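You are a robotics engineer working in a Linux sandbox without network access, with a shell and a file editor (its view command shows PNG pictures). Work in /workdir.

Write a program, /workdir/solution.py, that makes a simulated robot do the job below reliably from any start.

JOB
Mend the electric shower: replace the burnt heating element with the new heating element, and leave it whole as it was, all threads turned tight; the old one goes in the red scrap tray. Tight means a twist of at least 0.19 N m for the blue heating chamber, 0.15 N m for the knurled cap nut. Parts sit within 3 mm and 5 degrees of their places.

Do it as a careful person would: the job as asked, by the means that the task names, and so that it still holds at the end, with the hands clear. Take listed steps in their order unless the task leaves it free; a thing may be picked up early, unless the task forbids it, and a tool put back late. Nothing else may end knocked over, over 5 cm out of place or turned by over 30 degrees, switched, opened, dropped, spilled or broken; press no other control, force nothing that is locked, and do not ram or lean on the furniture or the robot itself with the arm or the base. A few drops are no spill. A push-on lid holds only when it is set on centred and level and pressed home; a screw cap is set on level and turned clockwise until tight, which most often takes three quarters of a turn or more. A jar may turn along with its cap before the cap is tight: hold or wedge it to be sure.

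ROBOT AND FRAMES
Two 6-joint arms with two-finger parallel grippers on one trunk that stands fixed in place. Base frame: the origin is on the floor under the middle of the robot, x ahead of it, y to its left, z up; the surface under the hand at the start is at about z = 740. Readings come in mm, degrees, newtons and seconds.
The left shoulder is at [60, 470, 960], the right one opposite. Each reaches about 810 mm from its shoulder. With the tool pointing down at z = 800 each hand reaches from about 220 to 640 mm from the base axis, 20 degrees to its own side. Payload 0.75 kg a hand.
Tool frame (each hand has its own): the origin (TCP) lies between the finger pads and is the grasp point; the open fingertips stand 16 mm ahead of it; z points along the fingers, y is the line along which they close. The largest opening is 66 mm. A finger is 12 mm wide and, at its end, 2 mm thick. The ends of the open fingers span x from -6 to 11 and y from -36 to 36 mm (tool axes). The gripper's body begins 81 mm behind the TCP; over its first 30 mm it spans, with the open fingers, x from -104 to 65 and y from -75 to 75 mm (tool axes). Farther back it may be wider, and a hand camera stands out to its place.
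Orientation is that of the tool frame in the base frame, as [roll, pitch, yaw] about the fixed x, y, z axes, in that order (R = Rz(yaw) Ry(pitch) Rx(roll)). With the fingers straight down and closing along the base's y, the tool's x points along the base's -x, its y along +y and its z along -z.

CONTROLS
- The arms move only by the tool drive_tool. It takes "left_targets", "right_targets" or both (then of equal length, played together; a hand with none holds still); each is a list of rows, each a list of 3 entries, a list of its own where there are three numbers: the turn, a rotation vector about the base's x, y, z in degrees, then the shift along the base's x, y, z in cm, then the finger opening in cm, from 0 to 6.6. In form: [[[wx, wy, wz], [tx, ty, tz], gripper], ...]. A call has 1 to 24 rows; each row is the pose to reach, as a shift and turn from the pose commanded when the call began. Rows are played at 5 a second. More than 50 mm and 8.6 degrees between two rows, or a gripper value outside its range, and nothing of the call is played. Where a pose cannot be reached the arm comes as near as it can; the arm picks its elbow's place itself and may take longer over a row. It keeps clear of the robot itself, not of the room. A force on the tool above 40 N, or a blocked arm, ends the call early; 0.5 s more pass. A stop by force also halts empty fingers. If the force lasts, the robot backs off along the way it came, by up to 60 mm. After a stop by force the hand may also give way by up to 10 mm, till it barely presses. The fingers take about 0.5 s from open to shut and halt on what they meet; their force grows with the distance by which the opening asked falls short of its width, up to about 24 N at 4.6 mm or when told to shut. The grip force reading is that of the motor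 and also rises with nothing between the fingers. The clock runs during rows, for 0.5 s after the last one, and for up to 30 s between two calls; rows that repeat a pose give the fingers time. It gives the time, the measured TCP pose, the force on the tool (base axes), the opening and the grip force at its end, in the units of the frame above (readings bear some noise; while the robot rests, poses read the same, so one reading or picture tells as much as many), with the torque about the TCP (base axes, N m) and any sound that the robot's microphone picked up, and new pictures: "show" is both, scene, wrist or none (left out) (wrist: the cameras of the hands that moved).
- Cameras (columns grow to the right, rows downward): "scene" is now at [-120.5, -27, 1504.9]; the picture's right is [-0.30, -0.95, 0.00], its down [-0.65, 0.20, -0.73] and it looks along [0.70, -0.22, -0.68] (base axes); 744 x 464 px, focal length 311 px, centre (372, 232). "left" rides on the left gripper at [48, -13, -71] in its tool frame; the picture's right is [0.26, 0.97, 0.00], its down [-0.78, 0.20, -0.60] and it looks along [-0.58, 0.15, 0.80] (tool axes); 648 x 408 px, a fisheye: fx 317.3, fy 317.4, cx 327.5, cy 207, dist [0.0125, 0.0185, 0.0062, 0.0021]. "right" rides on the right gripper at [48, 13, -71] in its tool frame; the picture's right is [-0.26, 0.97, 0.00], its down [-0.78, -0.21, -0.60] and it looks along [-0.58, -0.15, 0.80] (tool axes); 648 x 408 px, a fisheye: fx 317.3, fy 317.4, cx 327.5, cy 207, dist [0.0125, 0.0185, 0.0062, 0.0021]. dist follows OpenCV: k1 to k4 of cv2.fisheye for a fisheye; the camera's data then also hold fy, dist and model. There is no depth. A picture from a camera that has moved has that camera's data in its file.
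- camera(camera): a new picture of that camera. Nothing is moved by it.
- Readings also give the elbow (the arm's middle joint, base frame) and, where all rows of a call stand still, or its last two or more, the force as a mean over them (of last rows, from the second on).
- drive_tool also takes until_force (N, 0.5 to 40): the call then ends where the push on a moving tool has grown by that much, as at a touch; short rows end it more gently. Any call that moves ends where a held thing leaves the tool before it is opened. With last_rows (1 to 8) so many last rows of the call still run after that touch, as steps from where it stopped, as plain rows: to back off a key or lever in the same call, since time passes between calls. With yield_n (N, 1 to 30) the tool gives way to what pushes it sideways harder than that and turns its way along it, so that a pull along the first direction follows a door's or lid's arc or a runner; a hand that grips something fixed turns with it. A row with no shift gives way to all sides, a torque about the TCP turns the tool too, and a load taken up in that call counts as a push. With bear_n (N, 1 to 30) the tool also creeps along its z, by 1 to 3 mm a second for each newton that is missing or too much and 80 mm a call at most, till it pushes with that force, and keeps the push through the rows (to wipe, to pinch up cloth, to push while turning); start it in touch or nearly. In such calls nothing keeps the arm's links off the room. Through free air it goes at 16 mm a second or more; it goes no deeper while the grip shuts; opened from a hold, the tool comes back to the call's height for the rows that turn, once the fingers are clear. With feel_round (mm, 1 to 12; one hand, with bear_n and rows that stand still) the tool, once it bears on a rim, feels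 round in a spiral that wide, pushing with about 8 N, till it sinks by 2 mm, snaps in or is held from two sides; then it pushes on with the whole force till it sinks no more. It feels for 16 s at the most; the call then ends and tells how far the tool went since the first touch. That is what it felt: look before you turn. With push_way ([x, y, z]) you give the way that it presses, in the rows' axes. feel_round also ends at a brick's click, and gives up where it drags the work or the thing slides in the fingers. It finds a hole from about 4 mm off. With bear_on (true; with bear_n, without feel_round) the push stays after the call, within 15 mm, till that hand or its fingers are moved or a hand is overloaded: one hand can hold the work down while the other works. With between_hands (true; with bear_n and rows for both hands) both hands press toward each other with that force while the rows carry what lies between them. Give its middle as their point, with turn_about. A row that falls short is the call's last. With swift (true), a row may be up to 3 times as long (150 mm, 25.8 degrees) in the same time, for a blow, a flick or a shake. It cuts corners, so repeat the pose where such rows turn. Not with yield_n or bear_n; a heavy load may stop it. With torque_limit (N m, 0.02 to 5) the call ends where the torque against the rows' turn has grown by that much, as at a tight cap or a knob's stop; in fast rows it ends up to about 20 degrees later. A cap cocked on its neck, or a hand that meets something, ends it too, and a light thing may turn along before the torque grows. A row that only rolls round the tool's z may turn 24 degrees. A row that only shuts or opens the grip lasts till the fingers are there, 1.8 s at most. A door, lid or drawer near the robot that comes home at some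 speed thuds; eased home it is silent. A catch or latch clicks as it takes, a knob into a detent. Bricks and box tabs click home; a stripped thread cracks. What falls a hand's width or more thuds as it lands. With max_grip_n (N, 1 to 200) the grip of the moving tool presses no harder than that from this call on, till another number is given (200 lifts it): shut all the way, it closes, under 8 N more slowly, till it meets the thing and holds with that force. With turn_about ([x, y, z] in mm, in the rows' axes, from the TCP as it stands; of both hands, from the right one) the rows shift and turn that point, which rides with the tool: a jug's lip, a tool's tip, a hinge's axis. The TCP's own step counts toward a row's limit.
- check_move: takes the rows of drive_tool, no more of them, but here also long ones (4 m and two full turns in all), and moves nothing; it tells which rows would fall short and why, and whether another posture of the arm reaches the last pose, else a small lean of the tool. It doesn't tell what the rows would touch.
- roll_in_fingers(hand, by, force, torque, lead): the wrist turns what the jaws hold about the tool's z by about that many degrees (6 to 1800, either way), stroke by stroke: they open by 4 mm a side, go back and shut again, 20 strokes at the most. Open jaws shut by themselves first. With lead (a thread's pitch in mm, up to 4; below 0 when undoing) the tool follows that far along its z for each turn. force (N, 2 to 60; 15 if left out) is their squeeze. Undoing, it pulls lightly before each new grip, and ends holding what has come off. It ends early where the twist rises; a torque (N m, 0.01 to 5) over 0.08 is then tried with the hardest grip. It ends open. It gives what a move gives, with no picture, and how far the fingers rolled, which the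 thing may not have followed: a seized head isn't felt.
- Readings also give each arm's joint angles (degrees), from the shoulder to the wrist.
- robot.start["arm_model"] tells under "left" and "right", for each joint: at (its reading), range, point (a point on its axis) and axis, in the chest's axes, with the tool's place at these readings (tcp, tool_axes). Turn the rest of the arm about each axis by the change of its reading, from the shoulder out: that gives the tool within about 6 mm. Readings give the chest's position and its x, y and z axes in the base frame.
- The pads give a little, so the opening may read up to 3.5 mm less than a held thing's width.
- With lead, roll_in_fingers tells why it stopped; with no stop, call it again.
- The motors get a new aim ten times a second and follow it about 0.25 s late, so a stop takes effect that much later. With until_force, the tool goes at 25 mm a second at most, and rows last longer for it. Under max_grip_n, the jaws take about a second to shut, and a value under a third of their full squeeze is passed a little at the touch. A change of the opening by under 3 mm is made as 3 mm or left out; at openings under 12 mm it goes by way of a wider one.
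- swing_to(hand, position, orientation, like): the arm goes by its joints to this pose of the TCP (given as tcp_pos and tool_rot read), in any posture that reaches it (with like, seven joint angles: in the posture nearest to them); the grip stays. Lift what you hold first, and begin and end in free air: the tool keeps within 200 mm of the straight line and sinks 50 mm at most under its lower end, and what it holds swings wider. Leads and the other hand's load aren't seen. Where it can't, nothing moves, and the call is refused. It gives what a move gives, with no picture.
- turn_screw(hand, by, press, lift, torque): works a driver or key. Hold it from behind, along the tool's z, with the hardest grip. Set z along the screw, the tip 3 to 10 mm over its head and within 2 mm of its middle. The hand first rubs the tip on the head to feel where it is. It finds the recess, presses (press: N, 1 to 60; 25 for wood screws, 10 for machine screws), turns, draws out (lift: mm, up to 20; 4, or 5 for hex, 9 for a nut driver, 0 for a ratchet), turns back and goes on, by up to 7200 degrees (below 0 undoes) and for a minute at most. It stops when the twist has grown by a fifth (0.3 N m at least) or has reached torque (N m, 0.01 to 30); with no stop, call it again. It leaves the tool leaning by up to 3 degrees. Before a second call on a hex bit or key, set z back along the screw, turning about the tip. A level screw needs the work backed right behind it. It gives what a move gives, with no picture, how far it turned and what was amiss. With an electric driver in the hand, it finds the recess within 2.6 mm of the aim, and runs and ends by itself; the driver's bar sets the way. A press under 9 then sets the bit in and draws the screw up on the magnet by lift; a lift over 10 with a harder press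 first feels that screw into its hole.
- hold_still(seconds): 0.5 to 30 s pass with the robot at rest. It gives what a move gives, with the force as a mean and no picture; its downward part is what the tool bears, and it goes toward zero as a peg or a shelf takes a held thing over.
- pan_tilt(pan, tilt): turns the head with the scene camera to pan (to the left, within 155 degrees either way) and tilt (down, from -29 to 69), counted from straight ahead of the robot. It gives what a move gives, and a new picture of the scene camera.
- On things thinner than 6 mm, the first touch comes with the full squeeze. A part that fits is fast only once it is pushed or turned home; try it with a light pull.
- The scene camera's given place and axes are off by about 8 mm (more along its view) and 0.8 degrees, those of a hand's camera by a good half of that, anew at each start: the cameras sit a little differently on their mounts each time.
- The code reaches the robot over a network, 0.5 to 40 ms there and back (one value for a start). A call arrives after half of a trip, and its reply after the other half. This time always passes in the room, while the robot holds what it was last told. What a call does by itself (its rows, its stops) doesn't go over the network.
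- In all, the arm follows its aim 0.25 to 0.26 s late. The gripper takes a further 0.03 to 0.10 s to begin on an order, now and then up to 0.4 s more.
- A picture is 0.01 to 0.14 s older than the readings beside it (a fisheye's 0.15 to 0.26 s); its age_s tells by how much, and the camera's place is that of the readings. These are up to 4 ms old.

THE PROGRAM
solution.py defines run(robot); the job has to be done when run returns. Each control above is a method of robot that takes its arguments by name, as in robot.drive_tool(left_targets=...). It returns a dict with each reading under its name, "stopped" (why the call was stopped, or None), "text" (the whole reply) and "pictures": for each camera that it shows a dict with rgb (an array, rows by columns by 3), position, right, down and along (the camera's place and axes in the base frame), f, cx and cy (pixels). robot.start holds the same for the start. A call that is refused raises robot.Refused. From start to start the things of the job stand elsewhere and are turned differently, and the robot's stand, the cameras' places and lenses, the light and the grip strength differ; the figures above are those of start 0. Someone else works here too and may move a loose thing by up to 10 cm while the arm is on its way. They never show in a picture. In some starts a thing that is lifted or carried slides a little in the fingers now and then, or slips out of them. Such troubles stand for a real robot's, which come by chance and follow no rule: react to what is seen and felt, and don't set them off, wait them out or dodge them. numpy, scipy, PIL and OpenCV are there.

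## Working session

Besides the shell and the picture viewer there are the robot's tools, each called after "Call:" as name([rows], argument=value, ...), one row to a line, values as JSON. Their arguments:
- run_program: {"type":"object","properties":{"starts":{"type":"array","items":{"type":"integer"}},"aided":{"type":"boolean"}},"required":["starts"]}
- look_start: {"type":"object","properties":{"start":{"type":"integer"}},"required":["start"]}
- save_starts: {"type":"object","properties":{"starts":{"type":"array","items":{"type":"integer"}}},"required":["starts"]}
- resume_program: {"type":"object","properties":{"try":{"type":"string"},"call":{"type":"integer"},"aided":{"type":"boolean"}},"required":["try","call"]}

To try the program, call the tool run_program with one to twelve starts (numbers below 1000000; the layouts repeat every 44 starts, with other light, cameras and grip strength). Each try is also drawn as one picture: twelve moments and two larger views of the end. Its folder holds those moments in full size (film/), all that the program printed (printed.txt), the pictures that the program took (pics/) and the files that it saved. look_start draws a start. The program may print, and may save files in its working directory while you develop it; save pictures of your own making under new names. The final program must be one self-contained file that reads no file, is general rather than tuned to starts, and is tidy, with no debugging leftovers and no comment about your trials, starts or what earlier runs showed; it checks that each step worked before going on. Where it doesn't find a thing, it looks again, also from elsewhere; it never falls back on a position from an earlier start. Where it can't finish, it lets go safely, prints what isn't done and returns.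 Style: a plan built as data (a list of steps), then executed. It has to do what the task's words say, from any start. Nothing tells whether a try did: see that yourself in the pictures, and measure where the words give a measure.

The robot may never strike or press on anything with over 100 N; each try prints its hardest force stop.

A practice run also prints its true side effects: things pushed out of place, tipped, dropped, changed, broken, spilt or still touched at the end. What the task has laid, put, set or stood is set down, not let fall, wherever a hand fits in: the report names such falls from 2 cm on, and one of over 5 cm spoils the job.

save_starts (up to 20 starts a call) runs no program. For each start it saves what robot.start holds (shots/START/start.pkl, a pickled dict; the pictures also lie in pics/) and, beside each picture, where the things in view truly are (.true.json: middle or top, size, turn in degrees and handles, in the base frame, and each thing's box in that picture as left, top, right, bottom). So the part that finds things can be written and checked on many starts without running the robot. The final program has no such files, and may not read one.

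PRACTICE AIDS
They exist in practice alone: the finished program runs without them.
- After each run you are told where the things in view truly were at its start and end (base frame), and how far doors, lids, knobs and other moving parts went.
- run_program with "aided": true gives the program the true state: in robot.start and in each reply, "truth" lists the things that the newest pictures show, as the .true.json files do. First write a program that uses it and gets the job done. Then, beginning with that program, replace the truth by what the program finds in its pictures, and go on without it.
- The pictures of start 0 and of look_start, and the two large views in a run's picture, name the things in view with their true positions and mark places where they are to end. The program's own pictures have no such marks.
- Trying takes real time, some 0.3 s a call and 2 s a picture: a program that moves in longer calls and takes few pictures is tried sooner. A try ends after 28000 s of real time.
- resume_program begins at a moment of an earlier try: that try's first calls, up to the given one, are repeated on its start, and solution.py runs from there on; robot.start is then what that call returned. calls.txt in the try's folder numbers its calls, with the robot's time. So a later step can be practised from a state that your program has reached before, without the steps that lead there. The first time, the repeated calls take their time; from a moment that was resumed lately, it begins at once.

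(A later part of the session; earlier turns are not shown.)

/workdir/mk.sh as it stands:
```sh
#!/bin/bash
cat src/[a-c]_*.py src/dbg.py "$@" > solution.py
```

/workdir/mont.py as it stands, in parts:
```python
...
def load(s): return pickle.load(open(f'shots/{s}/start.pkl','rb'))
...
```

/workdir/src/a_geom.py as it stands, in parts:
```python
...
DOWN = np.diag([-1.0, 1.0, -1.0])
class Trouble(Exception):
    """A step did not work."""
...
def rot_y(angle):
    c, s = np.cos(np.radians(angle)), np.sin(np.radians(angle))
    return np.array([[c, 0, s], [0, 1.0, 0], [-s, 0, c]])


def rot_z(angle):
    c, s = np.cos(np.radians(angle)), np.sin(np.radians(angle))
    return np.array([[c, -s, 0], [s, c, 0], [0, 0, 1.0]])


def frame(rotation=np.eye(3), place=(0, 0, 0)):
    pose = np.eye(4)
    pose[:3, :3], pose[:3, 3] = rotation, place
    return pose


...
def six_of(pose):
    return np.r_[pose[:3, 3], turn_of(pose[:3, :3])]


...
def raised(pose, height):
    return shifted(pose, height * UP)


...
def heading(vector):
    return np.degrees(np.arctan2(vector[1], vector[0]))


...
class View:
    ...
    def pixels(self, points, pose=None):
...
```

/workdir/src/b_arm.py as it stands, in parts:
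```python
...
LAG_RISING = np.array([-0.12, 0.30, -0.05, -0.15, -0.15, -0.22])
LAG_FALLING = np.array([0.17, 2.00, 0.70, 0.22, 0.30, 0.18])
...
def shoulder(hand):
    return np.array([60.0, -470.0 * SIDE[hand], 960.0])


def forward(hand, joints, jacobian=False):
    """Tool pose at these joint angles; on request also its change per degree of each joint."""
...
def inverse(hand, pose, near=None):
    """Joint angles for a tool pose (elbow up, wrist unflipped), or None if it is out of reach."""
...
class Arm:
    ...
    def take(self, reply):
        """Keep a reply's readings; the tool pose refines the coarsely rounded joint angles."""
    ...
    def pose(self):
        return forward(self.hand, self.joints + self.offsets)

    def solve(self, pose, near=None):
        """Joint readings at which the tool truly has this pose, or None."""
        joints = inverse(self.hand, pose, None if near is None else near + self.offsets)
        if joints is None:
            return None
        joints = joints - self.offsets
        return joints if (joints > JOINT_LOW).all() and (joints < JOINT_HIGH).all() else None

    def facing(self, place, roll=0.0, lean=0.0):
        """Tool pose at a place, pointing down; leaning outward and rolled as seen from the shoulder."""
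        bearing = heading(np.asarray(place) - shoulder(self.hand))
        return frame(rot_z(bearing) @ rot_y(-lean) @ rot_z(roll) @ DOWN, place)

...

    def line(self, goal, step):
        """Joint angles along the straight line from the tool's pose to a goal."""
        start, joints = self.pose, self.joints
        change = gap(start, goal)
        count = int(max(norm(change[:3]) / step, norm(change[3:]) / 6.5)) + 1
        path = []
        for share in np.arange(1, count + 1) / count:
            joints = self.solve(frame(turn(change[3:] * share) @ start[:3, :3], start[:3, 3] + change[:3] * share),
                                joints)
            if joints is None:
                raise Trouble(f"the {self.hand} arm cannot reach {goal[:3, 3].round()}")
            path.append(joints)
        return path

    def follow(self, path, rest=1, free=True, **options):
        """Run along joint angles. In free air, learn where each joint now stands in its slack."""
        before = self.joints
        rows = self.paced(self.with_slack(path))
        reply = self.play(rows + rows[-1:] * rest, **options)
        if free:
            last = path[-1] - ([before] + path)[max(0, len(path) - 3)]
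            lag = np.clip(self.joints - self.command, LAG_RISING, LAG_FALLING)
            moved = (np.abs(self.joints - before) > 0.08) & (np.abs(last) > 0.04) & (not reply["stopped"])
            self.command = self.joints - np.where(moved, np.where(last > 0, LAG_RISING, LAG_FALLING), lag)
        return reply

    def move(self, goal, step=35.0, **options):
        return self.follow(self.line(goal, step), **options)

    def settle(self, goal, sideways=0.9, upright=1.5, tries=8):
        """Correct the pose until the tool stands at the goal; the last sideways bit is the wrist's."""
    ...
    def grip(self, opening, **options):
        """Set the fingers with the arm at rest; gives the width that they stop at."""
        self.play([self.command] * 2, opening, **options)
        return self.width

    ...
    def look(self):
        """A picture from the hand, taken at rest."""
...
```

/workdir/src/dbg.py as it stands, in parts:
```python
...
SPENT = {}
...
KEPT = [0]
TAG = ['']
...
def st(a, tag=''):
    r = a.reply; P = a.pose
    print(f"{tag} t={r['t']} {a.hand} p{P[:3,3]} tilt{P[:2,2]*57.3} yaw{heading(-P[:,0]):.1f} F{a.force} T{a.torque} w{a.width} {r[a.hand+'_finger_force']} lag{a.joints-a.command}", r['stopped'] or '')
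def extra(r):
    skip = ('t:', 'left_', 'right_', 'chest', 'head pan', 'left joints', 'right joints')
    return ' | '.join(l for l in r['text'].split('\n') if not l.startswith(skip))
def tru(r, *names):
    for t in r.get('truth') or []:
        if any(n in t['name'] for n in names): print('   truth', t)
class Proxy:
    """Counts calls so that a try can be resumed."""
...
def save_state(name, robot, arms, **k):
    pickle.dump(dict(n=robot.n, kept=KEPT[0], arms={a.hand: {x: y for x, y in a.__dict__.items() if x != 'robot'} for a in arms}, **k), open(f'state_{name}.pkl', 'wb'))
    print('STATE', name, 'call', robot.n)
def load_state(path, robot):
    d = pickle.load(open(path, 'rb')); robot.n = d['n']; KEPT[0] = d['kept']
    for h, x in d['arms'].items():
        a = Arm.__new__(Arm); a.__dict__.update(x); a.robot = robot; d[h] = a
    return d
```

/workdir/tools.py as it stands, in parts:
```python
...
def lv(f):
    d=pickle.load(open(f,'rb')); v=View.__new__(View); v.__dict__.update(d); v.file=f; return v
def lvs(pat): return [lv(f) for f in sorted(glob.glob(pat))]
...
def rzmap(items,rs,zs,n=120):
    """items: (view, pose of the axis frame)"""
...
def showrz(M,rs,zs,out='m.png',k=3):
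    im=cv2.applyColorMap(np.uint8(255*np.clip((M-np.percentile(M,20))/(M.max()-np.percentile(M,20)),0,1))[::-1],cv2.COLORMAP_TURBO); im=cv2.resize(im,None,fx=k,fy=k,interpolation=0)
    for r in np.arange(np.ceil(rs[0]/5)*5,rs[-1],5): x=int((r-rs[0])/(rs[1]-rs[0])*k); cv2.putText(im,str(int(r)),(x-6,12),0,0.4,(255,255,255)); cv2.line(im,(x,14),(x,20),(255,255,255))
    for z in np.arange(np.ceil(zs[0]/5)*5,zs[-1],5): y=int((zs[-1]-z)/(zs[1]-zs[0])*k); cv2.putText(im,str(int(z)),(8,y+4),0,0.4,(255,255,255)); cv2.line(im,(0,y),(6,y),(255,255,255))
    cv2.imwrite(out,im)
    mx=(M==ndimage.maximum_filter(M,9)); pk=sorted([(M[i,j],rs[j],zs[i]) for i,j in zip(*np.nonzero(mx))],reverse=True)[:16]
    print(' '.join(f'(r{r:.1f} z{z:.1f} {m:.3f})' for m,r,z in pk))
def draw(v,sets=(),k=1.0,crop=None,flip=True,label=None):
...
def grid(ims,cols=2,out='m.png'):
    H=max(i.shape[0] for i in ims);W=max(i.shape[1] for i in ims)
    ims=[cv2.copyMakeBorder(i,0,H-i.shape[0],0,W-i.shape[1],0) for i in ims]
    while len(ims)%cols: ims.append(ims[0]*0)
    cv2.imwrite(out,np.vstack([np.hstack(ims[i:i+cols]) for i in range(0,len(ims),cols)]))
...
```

View /workdir/m.png

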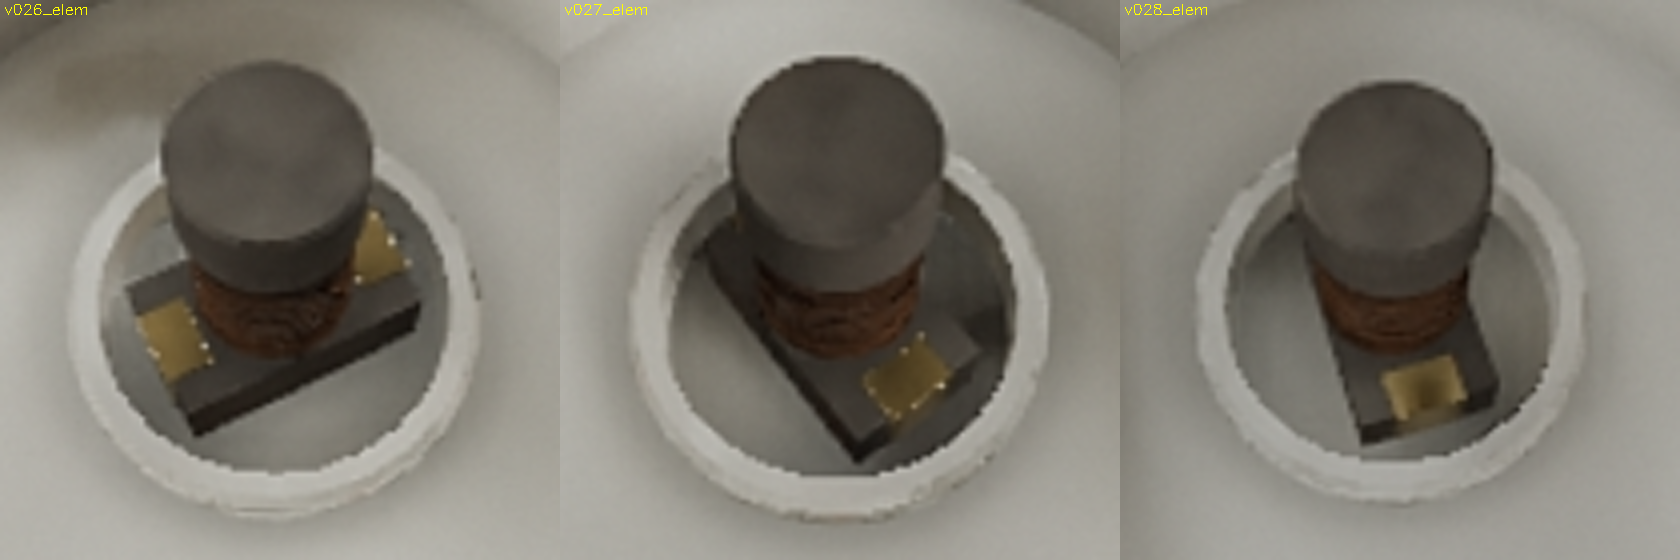

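View /workdir/m1.png

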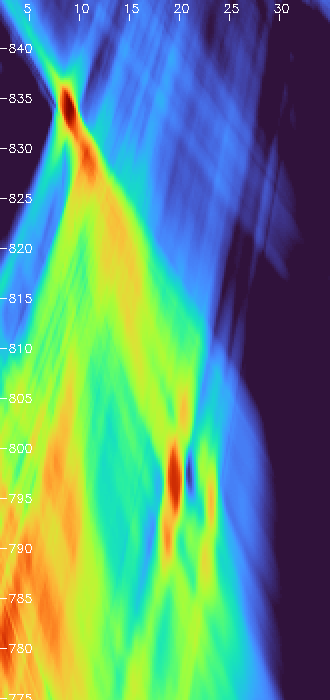

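```bash
cd /workdir && tail -5 runs/013_start4/calls.txt | cut -c1-200; head -3 runs/013_start4/calls.txt | cut -c1-200; wc -l runs/013_start4/calls.txt; python3 - <<'E'
import cv2
im=cv2.imread('runs/013_start4/film.png'); print(im.shape)
E
ls runs/013_start4/film
```

```text
233 309.5 s camera
234 314.8 s drive_tool
235 315.7 s drive_tool
236 316.5 s drive_tool
237 316.5 s camera
1 2.6 s drive_tool
2 3.3 s drive_tool
3 3.3 s camera
237 runs/013_start4/calls.txt
(1000, 1280, 3)
00_0s.png
01_18s.png
02_42s.png
03_61s.png
04_82s.png
05_110s.png
06_132s.png
07_163s.png
08_191s.png
09_225s.png
10_279s.png
11_316s.png
```

View /workdir/runs/013_start4/film.png

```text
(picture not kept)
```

```bash
cd /workdir && python3 - <<'E'
s=open('src/b_arm.py').read()
a=s.index('    def line(self, goal, step):'); b=s.index('    def follow(self')
s=s[:a]+'''    def line(self, goal, step):
        """Joint angles that take the tool along the straight line to a goal."""
        start, end, path = self.pose[:3, 3], self.solve(goal), []
        if end is not None:
            count = int(max(norm(goal[:3, 3] - start) / step, np.abs(end - self.joints).max() / 7.5)) + 1
            for share in np.arange(1, count + 1) / count:
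                joints = self.joints + (end - self.joints) * share
                axes = forward(self.hand, joints + self.offsets)[:3, :3]
                path.append(self.solve(frame(axes, start + (goal[:3, 3] - start) * share), joints))
        if end is None or any(joints is None for joints in path):
            raise Trouble(f"the {self.hand} arm cannot reach {goal[:3, 3].round()}")
        return path

'''+s[b:]
open('src/b_arm.py','w').write(s)
s=open('src/dbg.py').read()
s+='''def refresh(a, robot, n=None):
    a.take(robot.start); a.command = a.joints - (LAG_RISING + LAG_FALLING) / 2
    if n: robot.n = n
'''
open('src/dbg.py','w').write(s)
E
cat > e10.py <<'E'
def aim(place, yaw, lean=0.0, flip=False):
    """tool at place; it points down and leans toward yaw; camera side trails (or leads if flip)"""
    return frame(rot_z(yaw) @ rot_y(-lean) @ rot_z(180*flip) @ DOWN, place)
def touch(a, G, depth=8, limit=5):
    for i in range(int(depth/1.5)+1):
        a.follow(a.line(raised(G,-1.5*i),4),free=False); st(a,f'  touch {G[2,3]-1.5*i:.1f}')
        if a.force[2]>limit: break
def run(robot):
    robot=Proxy(robot); print(time.time())
    d=load_state('/workdir/runs/012_start4/state_plate.pkl',robot); a=d['left']; P=d['P']; c=P[:3,3]
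    refresh(a,robot,237); KEPT[0]=30
    off=np.r_[c[:2]-[425,145],0]
    TAG[0]='burnt'
    a.grip(40)
    a.move(aim(np.r_[c[:2],875],0)); G=aim(np.r_[c[:2],831],0); a.move(G,step=10); a.settle(G); st(a,'at'); a.look()
    a.grip(0); st(a,'grip'); a.look()
    for i in range(1,9):
        a.follow(a.line(raised(G,2*i),3),free=False); st(a,f'pull {2*i}'); print(extra(a.reply)); tru(a.reply,'burnt')
    a.move(raised(G,60),step=15); a.look(); tru(a.reply,'burnt')
    a.move(a.facing(np.r_[356,-16,890]+off)); G=a.facing(np.r_[356,-16,795]+off); a.move(G); a.look()
    touch(a,raised(G,-5)); a.grip(40); a.move(raised(a.pose,50),step=15); a.look(); tru(a.reply,'burnt')
    a.move(a.facing(np.r_[356,-16,900]+off)); a.grip(66)
    TAG[0]='pins'
    a.move(aim(np.r_[c[:2],900],0)); a.look()
    for y in (0,-60,-120):
        a.move(aim(np.r_[c[:2],850],y)); a.look()
    a.move(aim(np.r_[c[:2],900],-60))
    TAG[0]='new'
    e=np.r_[314,136,749]+off
    a.move(aim(e+[0,0,150],-104)); a.look()
    a.move(aim(e+[0,0,60],-104)); a.look()
    a.move(aim(e+[0,0,30],-104)); a.look()
    a.move(aim(e+[0,0,100],-104)); a.move(aim(e+[0,0,100],-14)); a.look(); a.move(aim(e+[0,0,100],76)); a.look();  a.move(aim(e+[0,0,40],76)); a.look()
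    tru(a.reply,'new')
    save_state('new',robot,[a],P=P)
    print(SPENT, time.time())
E
./mk.sh ex.py e10.py
```

```text
(no output)
```

Call:
resume_program(try="013_start4", call=237, aided=true)

```text
start 4: the program ran to its end; ended at 393 s after 77 calls; force stops 0; side effects: sh burnt was dropped, not set down; picture: runs/014_start4/film.png
truly, at the start (base frame, mm): grey spray plate middle [425.0, 145.0, 840.0], turned -90.0 degrees; new heating element middle [314.0, 136.0, 749.0], turned 166.0 degrees; knurled cap nut middle [425.0, 145.0, 868.0], turned -90.0 degrees; scrap top [356.0, -16.0, 744.0], turned 148.0 degrees; red scrap tray middle [356.0, -16.0, 752.0], turned 148.0 degrees; notched timber block middle [310.0, -300.0, 765.0], turned -86.0 degrees; red grommet middle [480.0, -260.0, 749.0], turned -90.0 degrees
truly, at the end (base frame, mm): grey spray plate middle [425.0, 327.0, 758.0], turned -70.0 degrees; new heating element middle [314.0, 136.0, 749.0], turned 166.0 degrees; blue heating chamber middle [323.0, 349.0, 780.0], turned -43.0 degrees; knurled cap nut middle [292.0, 258.0, 750.0], turned 3.0 degrees; burnt heating element middle [371.0, -3.0, 767.0], turned -142.0 degrees; scrap top [356.0, -16.0, 744.0], turned 148.0 degrees; red scrap tray middle [356.0, -16.0, 752.0], turned 148.0 degrees; notched timber block middle [310.0, -300.0, 765.0], turned -86.0 degrees; leaflet middle [713.0, 194.0, 873.0], turned -96.0 degrees; red grommet middle [480.0, -260.0, 749.0], turned -90.0 degrees
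[ 0.3 -0.4 -1.7] T[ 0.   -0.05  0.01] w16.6 29.5 lag[-0.15  2.08  0.5   0.27 -0.07 -0.28] 

   truth {'name': 'burnt heating element', 'centre': [424.0, 144.0, 820.0], 'size': [28.0, 18.0, 46.0], 'yaw': -90.0, 'tilt': 1, 'foot_top_z': [797.0, 844.0]}
pull 14 t=337.0 left p[421.17 146.69 844.8 ] tilt[-0.17  0.11] yaw0.0 F[ 1.9 -0.1 -1.6] T[-0.05 -0.05 -0.02] w16.6 28.9 lag[-0.11  2.08 -0.15  0.26  0.07 -0.2 ] 

   truth {'name': 'burnt heating element', 'centre': [424.0, 145.0, 822.0], 'size': [28.0, 18.0, 46.0], 'yaw': -90.0, 'tilt': 1, 'foot_top_z': [799.0, 845.0]}
pull 16 t=337.9 left p[421.18 146.5  845.94] tilt[-0.08  0.02] yaw0.0 F[ 2.3 -1.5 -1.4] T[-0.06 -0.08 -0.01] w16.6 28.9 lag[-0.1   2.1  -0.13  0.27 -0.22 -0.2 ] 

   truth {'name': 'burnt heating element', 'centre': [424.0, 145.0, 823.0], 'size': [28.0, 18.0, 46.0], 'yaw': -90.0, 'tilt': 1, 'foot_top_z': [800.0, 846.0]}
   truth {'name': 'burnt heating element', 'centre': [424.0, 144.0, 868.0], 'size': [28.0, 18.0, 46.0], 'yaw': -90.0, 'tilt': 1, 'foot_top_z': [845.0, 891.0]}
  touch 790.0 t=346.6 left p[361.98  -0.55 881.91] tilt[ 0.   -0.23] yaw-53.7 F[0.3 0.8 0.6] T[0.05 0.03 0.02] w16.6 28.9 lag[-1.73 -7.65 -1.98  0.33 10.74  3.71] 
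  touch 788.5 t=348.4 left p[362.16   7.27 899.3 ] tilt[-1.12  1.58] yaw-52.1 F[-0.2  0.5 -0.6] T[ 0.03  0.03 -0.02] w16.6 29.3 lag[-2.16 -8.02 -4.89  0.29 16.15  4.95] 
  touch 787.0 t=351.3 left p[362.09   0.38 887.35] tilt[-0.13 -0.09] yaw-53.0 F[ 1.2 -0.8  0.3] T[ 0.04  0.04 -0.06] w16.6 29.0 lag[-1.8  -8.14 -3.47  0.35 12.13  4.32] 
  touch 785.5 t=353.3 left p[366.21   0.84 906.32] tilt[ 0.06 -0.01] yaw-52.0 F[-2.9  4.7 -1.4] T[ 0.04  0.03 -0.03] w16.6 29.0 lag[-2.11 -8.2  -6.5   0.15 15.97  5.03] 
  touch 784.0 t=355.1 left p[368.24  -1.97 909.74] tilt[ 0.54 -0.72] yaw-52.1 F[ 1.9 -1.7  0.8] T[ 0.05  0.06 -0.03] w16.6 29.3 lag[-2.12 -8.23 -8.13 -0.21 16.01  4.93] 
  touch 782.5 t=356.8 left p[368.26  -1.91 912.56] tilt[ 0.52 -0.68] yaw-52.0 F[ 1.3 -2.2  0.5] T[ 0.07  0.01 -0.01] w16.6 28.9 lag[-2.12 -8.35 -8.73 -0.19 16.78  5.03] 
   truth {'name': 'burnt heating element', 'centre': [371.0, -3.0, 767.0], 'size': [28.0, 18.0, 46.0], 'yaw': -142.0, 'tilt': 0, 'foot_top_z': [744.0, 790.0]}
   truth {'name': 'new heating element', 'centre': [314.0, 136.0, 749.0], 'size': [28.0, 18.0, 46.0], 'yaw': 166.0, 'tilt': 89, 'foot_top_z': [739.0, 758.0]}
STATE new call 314
{'drive_tool': [62, 138.25000000000003], 'camera': [15, 28.189999999999998]} 1798305639.3089986
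```

```bash
cd /workdir; cat runs/014_start4/printed.txt | cut -c1-200 | head -80; python3 tools.py 4 0.6 runs/014_start4/v0[3-4][0-9]*.pkl
```

```text
1798305472.7320292
at t=327.1 left p[421.42 146.87 832.05] tilt[0.37 0.43] yaw0.1 F[ 0.2  0.9 -2. ] T[-0.04 -0.04  0.  ] w39.9 0.0 lag[-0.04  1.98  0.64  0.22 -0.15 -0.22] 
grip t=329.2 left p[422.69 146.27 835.59] tilt[0.64 0.21] yaw0.2 F[-0.5  2.1 -0.3] T[-0.05 -0.01  0.  ] w16.6 29.1 lag[-0.08  1.68  0.43  0.19  0.01 -0.13] 
pull 2 t=331.1 left p[422.66 146.86 834.78] tilt[ 0.2  -0.13] yaw0.2 F[-0.7  1.3  6.5] T[-0.01 -0.15 -0.03] w16.6 28.8 lag[ 0.08  0.11 -0.09 -0.19 -0.01  0.31] 

   truth {'name': 'burnt heating element', 'centre': [425.0, 145.0, 812.0], 'size': [28.0, 18.0, 46.0], 'yaw': -90.0, 'tilt': 1, 'foot_top_z': [789.0, 835.0]}
pull 4 t=332.0 left p[422.84 146.63 834.87] tilt[-0.09 -0.08] yaw-0.0 F[-2.4  2.9  4.4] T[0.09 0.03 0.  ] w16.6 28.8 lag[-0.27  0.31  0.38 -0.01 -0.01 -0.07] 

   truth {'name': 'burnt heating element', 'centre': [425.0, 145.0, 812.0], 'size': [28.0, 18.0, 46.0], 'yaw': -90.0, 'tilt': 1, 'foot_top_z': [789.0, 835.0]}
pull 6 t=332.9 left p[422.55 146.75 836.9 ] tilt[-0.08 -0.1 ] yaw-0.0 F[ 2.9 -2.2 -1.4] T[-0.01 -0.09  0.01] w16.6 29.4 lag[-0.26  2.12 -0.24  0.36 -0.08 -0.47] 

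   truth {'name': 'burnt heating element', 'centre': [425.0, 145.0, 814.0], 'size': [28.0, 18.0, 46.0], 'yaw': -90.0, 'tilt': 1, 'foot_top_z': [791.0, 837.0]}
pull 8 t=333.8 left p[422.47 147.63 837.19] tilt[-0.2   0.02] yaw0.1 F[ 4.  -1.9 -3.1] T[-0.09 -0.15  0.02] w16.6 28.5 lag[-0.33  2.26 -0.14  0.36 -0.16 -0.39] 

   truth {'name': 'burnt heating element', 'centre': [425.0, 146.0, 815.0], 'size': [28.0, 18.0, 46.0], 'yaw': -90.0, 'tilt': 1, 'foot_top_z': [791.0, 838.0]}
pull 10 t=334.9 left p[422.21 147.35 839.79] tilt[-0.13 -0.07] yaw0.1 F[ 4.4 -2.3 -2.9] T[-0.03 -0.09 -0.04] w16.6 28.8 lag[-0.29  2.14 -0.14  0.37 -0.25 -0.38] 

   truth {'name': 'burnt heating element', 'centre': [425.0, 146.0, 817.0], 'size': [28.0, 18.0, 46.0], 'yaw': -90.0, 'tilt': 1, 'foot_top_z': [794.0, 840.0]}
pull 12 t=336.1 left p[422.14 146.19 843.25] tilt[ 0.   -0.06] yaw-0.0 F[ 0.3 -0.4 -1.7] T[ 0.   -0.05  0.01] w16.6 29.5 lag[-0.15  2.08  0.5   0.27 -0.07 -0.28] 

   truth {'name': 'burnt heating element', 'centre': [424.0, 144.0, 820.0], 'size': [28.0, 18.0, 46.0], 'yaw': -90.0, 'tilt': 1, 'foot_top_z': [797.0, 844.0]}
pull 14 t=337.0 left p[421.17 146.69 844.8 ] tilt[-0.17  0.11] yaw0.0 F[ 1.9 -0.1 -1.6] T[-0.05 -0.05 -0.02] w16.6 28.9 lag[-0.11  2.08 -0.15  0.26  0.07 -0.2 ] 

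   truth {'name': 'burnt heating element', 'centre': [424.0, 145.0, 822.0], 'size': [28.0, 18.0, 46.0], 'yaw': -90.0, 'tilt': 1, 'foot_top_z': [799.0, 845.0]}
pull 16 t=337.9 left p[421.18 146.5  845.94] tilt[-0.08  0.02] yaw0.0 F[ 2.3 -1.5 -1.4] T[-0.06 -0.08 -0.01] w16.6 28.9 lag[-0.1   2.1  -0.13  0.27 -0.22 -0.2 ] 

   truth {'name': 'burnt heating element', 'centre': [424.0, 145.0, 823.0], 'size': [28.0, 18.0, 46.0], 'yaw': -90.0, 'tilt': 1, 'foot_top_z': [800.0, 846.0]}
   truth {'name': 'burnt heating element', 'centre': [424.0, 144.0, 868.0], 'size': [28.0, 18.0, 46.0], 'yaw': -90.0, 'tilt': 1, 'foot_top_z': [845.0, 891.0]}
  touch 790.0 t=346.6 left p[361.98  -0.55 881.91] tilt[ 0.   -0.23] yaw-53.7 F[0.3 0.8 0.6] T[0.05 0.03 0.02] w16.6 28.9 lag[-1.73 -7.65 -1.98  0.33 10.74  3.71] 
  touch 788.5 t=348.4 left p[362.16   7.27 899.3 ] tilt[-1.12  1.58] yaw-52.1 F[-0.2  0.5 -0.6] T[ 0.03  0.03 -0.02] w16.6 29.3 lag[-2.16 -8.02 -4.89  0.29 16.15  4.95] 
  touch 787.0 t=351.3 left p[362.09   0.38 887.35] tilt[-0.13 -0.09] yaw-53.0 F[ 1.2 -0.8  0.3] T[ 0.04  0.04 -0.06] w16.6 29.0 lag[-1.8  -8.14 -3.47  0.35 12.13  4.32] 
  touch 785.5 t=353.3 left p[366.21   0.84 906.32] tilt[ 0.06 -0.01] yaw-52.0 F[-2.9  4.7 -1.4] T[ 0.04  0.03 -0.03] w16.6 29.0 lag[-2.11 -8.2  -6.5   0.15 15.97  5.03] 
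  touch 784.0 t=355.1 left p[368.24  -1.97 909.74] tilt[ 0.54 -0.72] yaw-52.1 F[ 1.9 -1.7  0.8] T[ 0.05  0.06 -0.03] w16.6 29.3 lag[-2.12 -8.23 -8.13 -0.21 16.01  4.93] 
  touch 782.5 t=356.8 left p[368.26  -1.91 912.56] tilt[ 0.52 -0.68] yaw-52.0 F[ 1.3 -2.2  0.5] T[ 0.07  0.01 -0.01] w16.6 28.9 lag[-2.12 -8.35 -8.73 -0.19 16.78  5.03] 
   truth {'name': 'burnt heating element', 'centre': [371.0, -3.0, 767.0], 'size': [28.0, 18.0, 46.0], 'yaw': -142.0, 'tilt': 0, 'foot_top_z': [744.0, 790.0]}
   truth {'name': 'new heating element', 'centre': [314.0, 136.0, 749.0], 'size': [28.0, 18.0, 46.0], 'yaw': 166.0, 'tilt': 89, 'foot_top_z': [739.0, 758.0]}
STATE new call 314
{'drive_tool': [62, 138.25000000000003], 'camera': [15, 28.189999999999998]} 1798305639.3089986
```

View /workdir/m.png

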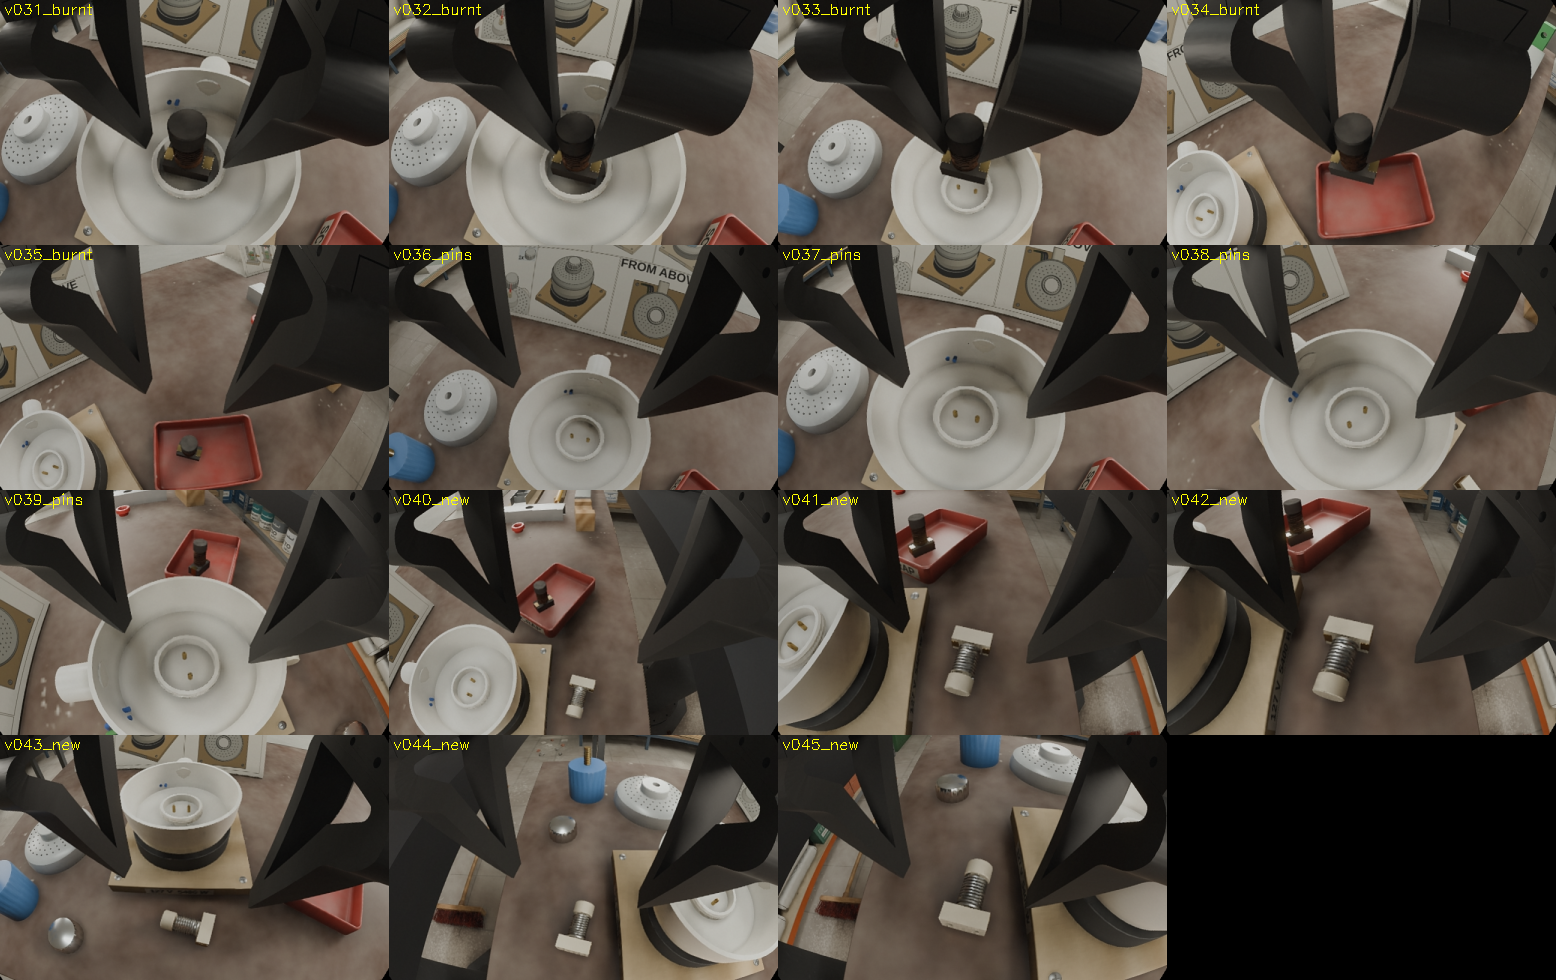

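```bash
cd /workdir && cat > t1.py <<'E'
from tools import *
s=start(4)
print({k:v for k,v in s.items() if k not in('pictures','arm_model','text','truth')})
for t in (0,6,9): print(start(t)['right_tcp_pos'],start(t)['left_tcp_pos'])
v=lv('runs/014_start4/v034_burnt.pkl'); print(v.joints)
print(inverse('left',frame(rot_z(-58)@DOWN,(352,-14,795))))
V=lvs('runs/014_start4/v03[7-9]*.pkl')
d=pickle.load(open('runs/012_start4/state_plate.pkl','rb')); P=d['P']
ims=[draw(v,k=4,crop=(v.pixels(np.r_[P[:2,3],792]),60)) for v in V]
e=np.r_[P[:2,3]-[425,145],0]+[314,136,749]
ims+=[draw(v,k=3,crop=(v.pixels(e),80)) for v in lvs('runs/014_start4/v04[235]*.pkl')]
grid(ims,3)
E
python3 t1.py
```

```text
{'stopped': None, 't': 0.0, 'left_tcp_pos': [359.9, 353.3, 1111.8], 'left_tool_rot': [179.6, -0.8, 179.9], 'left_force': [-0.2, -0.1, 1.1], 'left_ft_torque': [0.04, -0.02, 0.0], 'left_grip_width': 65.9, 'left_finger_force': 0.0, 'left_joint angles': [21.3, -5.9, 0.0, 86.8, 0.0, 100.0, 21.2], 'left_elbow': [87.0, 460.0, 1265.2], 'right_tcp_pos': [284.8, -41.0, 1065.4], 'right_tool_rot': [-179.2, -0.5, -179.7], 'right_force': [1.0, 0.6, 0.5], 'right_ft_torque': [0.0, 0.0, -0.03], 'right_grip_width': 65.9, 'right_finger_force': 0.0, 'right_joint angles': [62.3, 28.6, 0.0, 47.9, 0.1, 104.5, 61.9], 'right_elbow': [151.0, -297.1, 1194.9], 'chest position': [-0.2, -0.0, 960.1], 'chest axes': [[1.0, 0.0, 0.0], [0.0, 1.0, 0.0], [0.0, 0.0, 1.0]], 'head pan, tilt': [-12.0, 46.3]}
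[398.2, -232.8, 1017.6] [336.8, 105.6, 1039.3]
[395.4, -471.0, 1035.4] [313.5, 355.7, 1099.1]
[320.6, -148.2, 1017.2] [335.5, 110.1, 1016.6]
[57.23 46.39 50.35  0.6  81.85  1.91]
[58.9  54.56 52.98 -0.   72.46  0.9 ]
```

View /workdir/m.png

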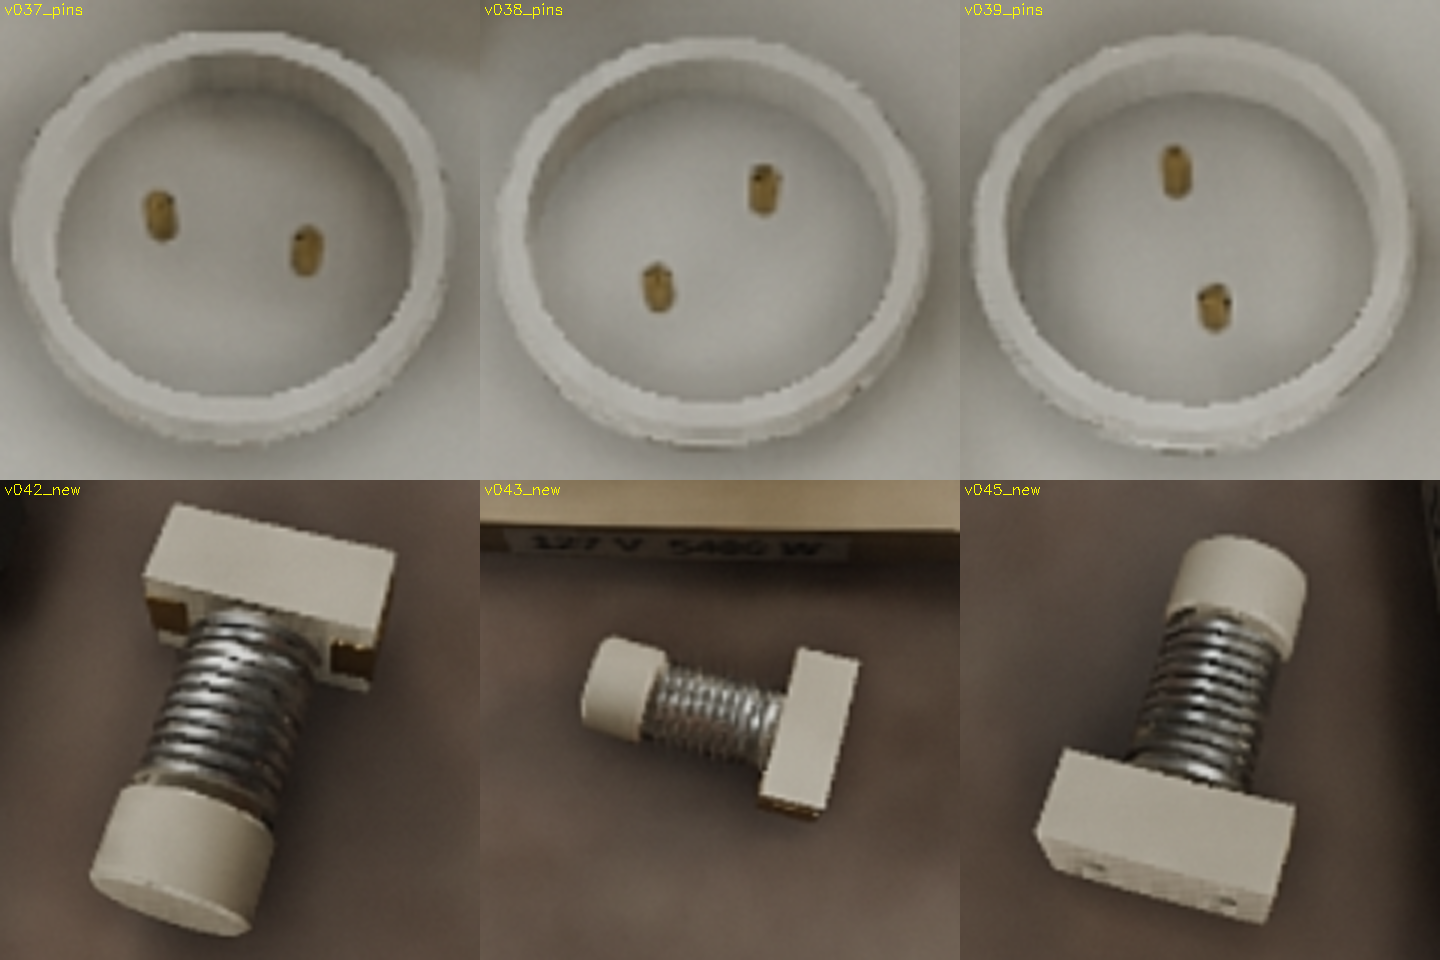

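```bash
cd /workdir && cat > t1.py <<'E'
from tools import *
d=pickle.load(open('runs/012_start4/state_plate.pkl','rb')); P=d['P']
V=lvs('runs/014_start4/v03[6-9]*.pkl')
print(six_of(P))
def blobs(v):
    f=v.rgb.astype(np.float32); y=(f[...,0]-f[...,2])/(f.sum(2)/3+10)
    c=v.pixels(np.r_[P[:2,3],790]); yy,xx=np.mgrid[:f.shape[0],:f.shape[1]]
    m=(y>0.35)&(np.hypot(xx-c[0],yy-c[1])<35); L,n=ndimage.label(m)
    return np.array([ndimage.center_of_mass(m,L,i+1)[::-1] for i in range(n) if (L==i+1).sum()>10])
B=[blobs(v) for v in V]
for sgn in (1,-1):
    g=np.r_[P[0,3],P[1,3]+8*sgn,791]
    def res(x): return np.concatenate([b[norm(b-v.pixels(g),axis=1).argmin()]-v.pixels(x) for v,b in zip(V,B)])
    r=least_squares(res,g); print(r.x, r.fun)
A=frame(np.eye(3),np.r_[P[:2,3],0])
rs=np.arange(12,35,0.2); zs=np.arange(775,815,0.2)
M=rzmap([(v,A) for v in V],rs,zs); showrz(M,rs,zs,k=3,out='m1.png')
# element corners
V=lvs('runs/014_start4/v04[235]*.pkl'); e=np.r_[P[:2,3]-[425,145],0]+[314,136,749]
def px(v,x,y,col):
    c=v.pixels(e); h=80; x0=int(np.clip(c[0]-h,0,648-2*h)); y0=int(np.clip(c[1]-h,0,408-2*h))
    x=479-(x-480*col); y=479-(y-480); return np.array([x0+(x+.5)/3-.5,y0+(y+.5)/3-.5])
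C={'outerE':[(177,504),(800+57,662),(1263+20,878)],'outerW':[(395,552),(825,808),(1037,830)],'innerE':[(144,572),(801,648),(1295,805)],'innerW':[(377,626),(760,795),(1066,749)]}
X={}
for k,ps in C.items():
    r=least_squares(lambda x:np.concatenate([v.pixels(x)-px(v,*p,i) for i,(v,p) in enumerate(zip(V,ps))]),e); X[k]=r.x; print(k,r.x,r.fun)
print(norm(X['outerE']-X['outerW']),norm(X['outerE']-X['innerE']),norm(X['outerW']-X['innerW']))
E
python3 t1.py
```

```text
[421.55 146.62 844.87   0.     0.     0.23]
[421.79 154.79 791.35] [-0.16 -0.19  0.07 -0.02  0.27 -0.03 -0.    0.14]
[421.88 138.7  791.25] [-0.06 -0.09  0.05 -0.11  0.15  0.25 -0.12 -0.08]
(r23.2 z794.2 0.057) (r19.4 z796.2 0.056) (r22.2 z797.0 0.054) (r18.6 z790.8 0.049) (r22.6 z789.8 0.047) (r20.2 z801.0 0.045) (r21.2 z783.4 0.045) (r19.8 z787.0 0.045) (r20.6 z779.4 0.040) (r21.2 z792.4 0.040) (r19.2 z782.8 0.035) (r17.4 z786.4 0.035) (r17.4 z805.0 0.034) (r13.4 z812.4 0.032) (r12.0 z814.8 0.032) (r15.2 z809.4 0.032)
outerE [319.56 113.27 757.47] [ 1.62  0.26  1.95  1.61  2.4  -1.25]
outerW [292.25 118.88 756.05] [-0.04  0.31  1.14  0.3   0.2  -0.54]
innerE [321.99 122.67 756.52] [-0.28  0.14  0.76  0.57  0.08 -0.37]
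innerW [294.68 129.35 756.26] [ 0.1  -0.22 -0.05  0.71  0.6  -0.13]
27.911667171482048 9.756554229564141 10.756183873472127
```

```bash
cd /workdir && cat > t1.py <<'E'
from tools import *
def aim(place, yaw, lean=0.0, flip=False):
    return frame(rot_z(yaw) @ rot_y(-lean) @ rot_z(180*flip) @ DOWN, place)
for p in ((300,80),(300,300),(400,330)):
  print(p, heading(np.r_[p,0]-shoulder('left')))
  for yaw in range(-150,61,15):
    print(yaw, inverse('left',aim(np.r_[p,755],yaw,45)), inverse('left',aim(np.r_[p,785],yaw,45,True)))
E
python3 t1.py; python3 - <<'E'
import pickle
s=pickle.load(open('/workdir/shots/4/start.pkl','rb'))
print(s['arm_model']['left'])
E
```

```text
(300, 80) -58.3924977537511
-150 [  41.4    50.14   84.29   45.31   70.49 -134.11] [41.4  46.15 85.24 44.6  72.64 48.16]
-135 [  40.49   45.47   95.01   55.04   59.33 -132.47] [40.49 41.22 95.93 53.49 61.28 50.64]
-120 [  40.76   41.35  104.87   67.8    48.62 -133.28] [ 40.76  36.77 105.78  64.92  50.09  51.15]
-105 [  42.52   37.94  113.49   85.34   38.99 -137.63] [ 42.52  32.98 114.43  80.45  39.49  48.69]
-90 [  46.03   35.39  120.4   109.53   31.39 -146.87] [ 46.03  30.05 121.37 102.47  30.18  41.35]
-75 [  51.26   33.79  125.02  140.72   26.72 -161.12] [ 51.26  28.14 126.03 133.96  23.29  26.33]
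-60 [  57.68   33.19  126.86  176.12   25.08 -178.13] [ 57.68  27.4  127.88 175.26  20.32   2.8 ]
-45 [  64.22   33.58  125.67 -148.09   26.13  164.64] [  64.22   27.88  126.67 -142.11   22.27  -21.91]
-30 [  69.77   34.96  121.6  -115.68   30.13  149.55] [  69.77   29.55  122.58 -108.33   28.46  -38.88]
-15 [ 73.66  37.32 115.14 -89.91  37.15 139.16] [ 73.66  32.28 116.08 -84.52  37.35 -47.61]
0 [ 75.79  40.56 106.83 -71.09  46.43 133.86] [ 75.79  35.9  107.75 -67.83  47.74 -50.92]
15 [ 76.35  44.53  97.2  -57.47  56.98 132.41] [ 76.35  40.22  98.12 -55.69  58.86 -50.94]
30 [ 75.66  49.1   86.64 -47.21  68.09 133.59] [ 75.66  45.06  87.58 -46.35  70.21 -48.83]
45 [ 74.03  54.11  75.45 -38.99  79.29 136.68] [ 74.03  50.27  76.46 -38.69  81.5  -45.12]
60 [ 71.7   59.43  63.87 -31.87  90.29 141.39] [ 71.7   55.71  65.01 -31.9   92.48 -39.98]
(300, 300) -35.3112134396332
-150 [  15.34   37.98  113.38   32.98   67.51 -158.35] [ 15.34  33.03 114.32  32.16  70.9   23.96]
-135 [  11.66   35.5   120.1    42.44   61.1  -156.78] [ 11.66  30.17 121.06  40.94  64.35  26.48]
-120 [   8.73   33.01  127.42   54.01   54.53 -157.46] [  8.73  27.18 128.44  51.43  57.44  27.15]
-105 [   6.93   30.77  135.04   68.94   48.61 -161.13] [  6.93  24.26 136.14  64.72  50.74  25.39]
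-90 [   6.84   29.07  142.59   88.43   44.61 -168.17] [  6.84  21.67 143.82  82.24  45.12  20.56]
-75 [   9.38   28.21  149.59  112.33   44.13 -177.12] [  9.38  19.69 150.98 105.07  41.84  12.79]
-60 [ 15.73  28.33 155.34 138.12  47.68 176.54] [ 15.73  18.57 156.92 132.3   41.86   4.72]
-45 [ 26.59  28.98 158.9  163.65  52.52 176.87] [ 26.59  18.24 160.64 161.23  43.94   0.51]
-30 [  40.18   29.11  159.38 -171.04   53.38 -178.14] [  40.18   18.22  161.16 -169.71   44.39   -0.16]
-15 [  52.18   28.51  156.65 -145.63   49.18 -175.89] [  52.18   18.41  158.29 -140.68   42.4    -2.96]
0 [  59.84   28.15  151.43 -119.8    44.79  179.49] [  59.84   19.27  152.88 -112.67   41.49  -10.27]
15 [ 63.36  28.72 144.71 -95.03  44.05 170.74] [ 63.36  21.02 145.99 -88.34  43.86 -18.54]
30 [ 63.93  30.21 137.27 -74.12  47.17 162.84] [ 63.93  23.46 138.4  -69.33  48.94 -24.32]
45 [ 62.55  32.32 129.63 -57.96  52.68 158.19] [ 62.55  26.31 130.67 -54.96  55.43 -26.92]
60 [ 59.91  34.76 122.18 -45.55  59.17 156.71] [ 59.91  29.31 123.16 -43.79  62.35 -26.89]
(400, 330) -22.380135051959574
-150 [   8.54   48.05   89.04   26.42   81.88 -154.63] [ 8.54 43.95 89.98 26.26 84.71 26.78]
-135 [   5.22   44.85   96.45   34.35   74.39 -150.08] [ 5.22 40.56 97.37 33.87 77.19 31.87]
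-120 [   2.47   41.45  104.63   43.28   66.15 -147.24] [  2.47  36.88 105.54  42.25  68.83  35.44]
-105 [   0.55   38.07  113.17   54.14   57.66 -146.53] [  0.55  33.12 114.11  52.2   60.06  37.22]
-90 [  -0.2    34.93  121.69   68.2    49.6  -148.6 ] [ -0.2   29.51 122.67  64.83  51.38  36.68]
-75 [   0.68   32.28  129.75   86.95   42.98 -154.18] [  0.68  26.26 130.8   81.68  43.48  33.05]
-60 [   3.76   30.32  136.83  111.01   39.03 -162.92] [  3.76  23.62 137.96 104.25  37.34  25.67]
-45 [   9.49   29.14  142.23  138.43   38.24 -171.91] [  9.49  21.78 143.46 132.51  33.86  15.4 ]
-30 [  17.68   28.65  145.22  166.14   39.03 -177.93] [ 17.68  20.87 146.51 163.81  32.75   4.95]
-15 [  26.94   28.65  145.25 -166.58   39.05  178.  ] [  26.94   20.86  146.53 -164.31   32.75   -4.79]
0 [  35.16   29.13  142.3  -138.87   38.25  172.03] [  35.16   21.76  143.53 -132.99   33.82  -15.23]
15 [  40.93   30.29  136.93 -111.43   38.99  163.07] [  40.93   23.58  138.06 -104.67   37.26  -25.52]
30 [ 44.05  32.24 129.88 -87.29  42.89 154.3 ] [ 44.05  26.21 130.92 -81.99  43.36 -32.96]
45 [ 44.96  34.89 121.82 -68.46  49.48 148.66] [ 44.96  29.45 122.8  -65.06  51.24 -36.65]
60 [ 44.23  38.01 113.31 -54.34  57.53 146.54] [ 44.23  33.06 114.24 -52.38  59.92 -37.23]
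{'at': [21.28, -5.85, 0.0, 86.84, -0.04, 99.96, 21.18], 'range': [[-175.0, 175.0], [-104.0, 70.0], [0.0, 0.0], [2.0, 178.0], [-175.0, 175.0], [-105.0, 126.0], [-175.0, 175.0]], 'point': [[60.0, 470.0, -48.1], [60.0, 470.0, 0.0], [60.0, 470.0, 0.0], [86.7, 459.6, 304.5], [270.8, 387.9, 335.8], [362.8, 352.1, 351.5], [361.2, 352.8, 246.8]], 'axis': [[0.0, 0.0, -1.0], [0.363, 0.9318, 0.0], [0.0, 0.0, 0.0], [0.363, 0.9318, 0.0], [-0.9203, 0.3585, -0.1567], [0.3629, 0.9318, 0.0007], [0.0152, -0.0067, 0.9999]], 'slides': [False, False, False, False, False, False, False], 'tcp': [359.8, 353.4, 151.8], 'tool_axes': [[-0.9999, 0.0009, 0.0144], [0.001, 1.0, 0.0067], [-0.0144, 0.0067, -0.9999]]}
```

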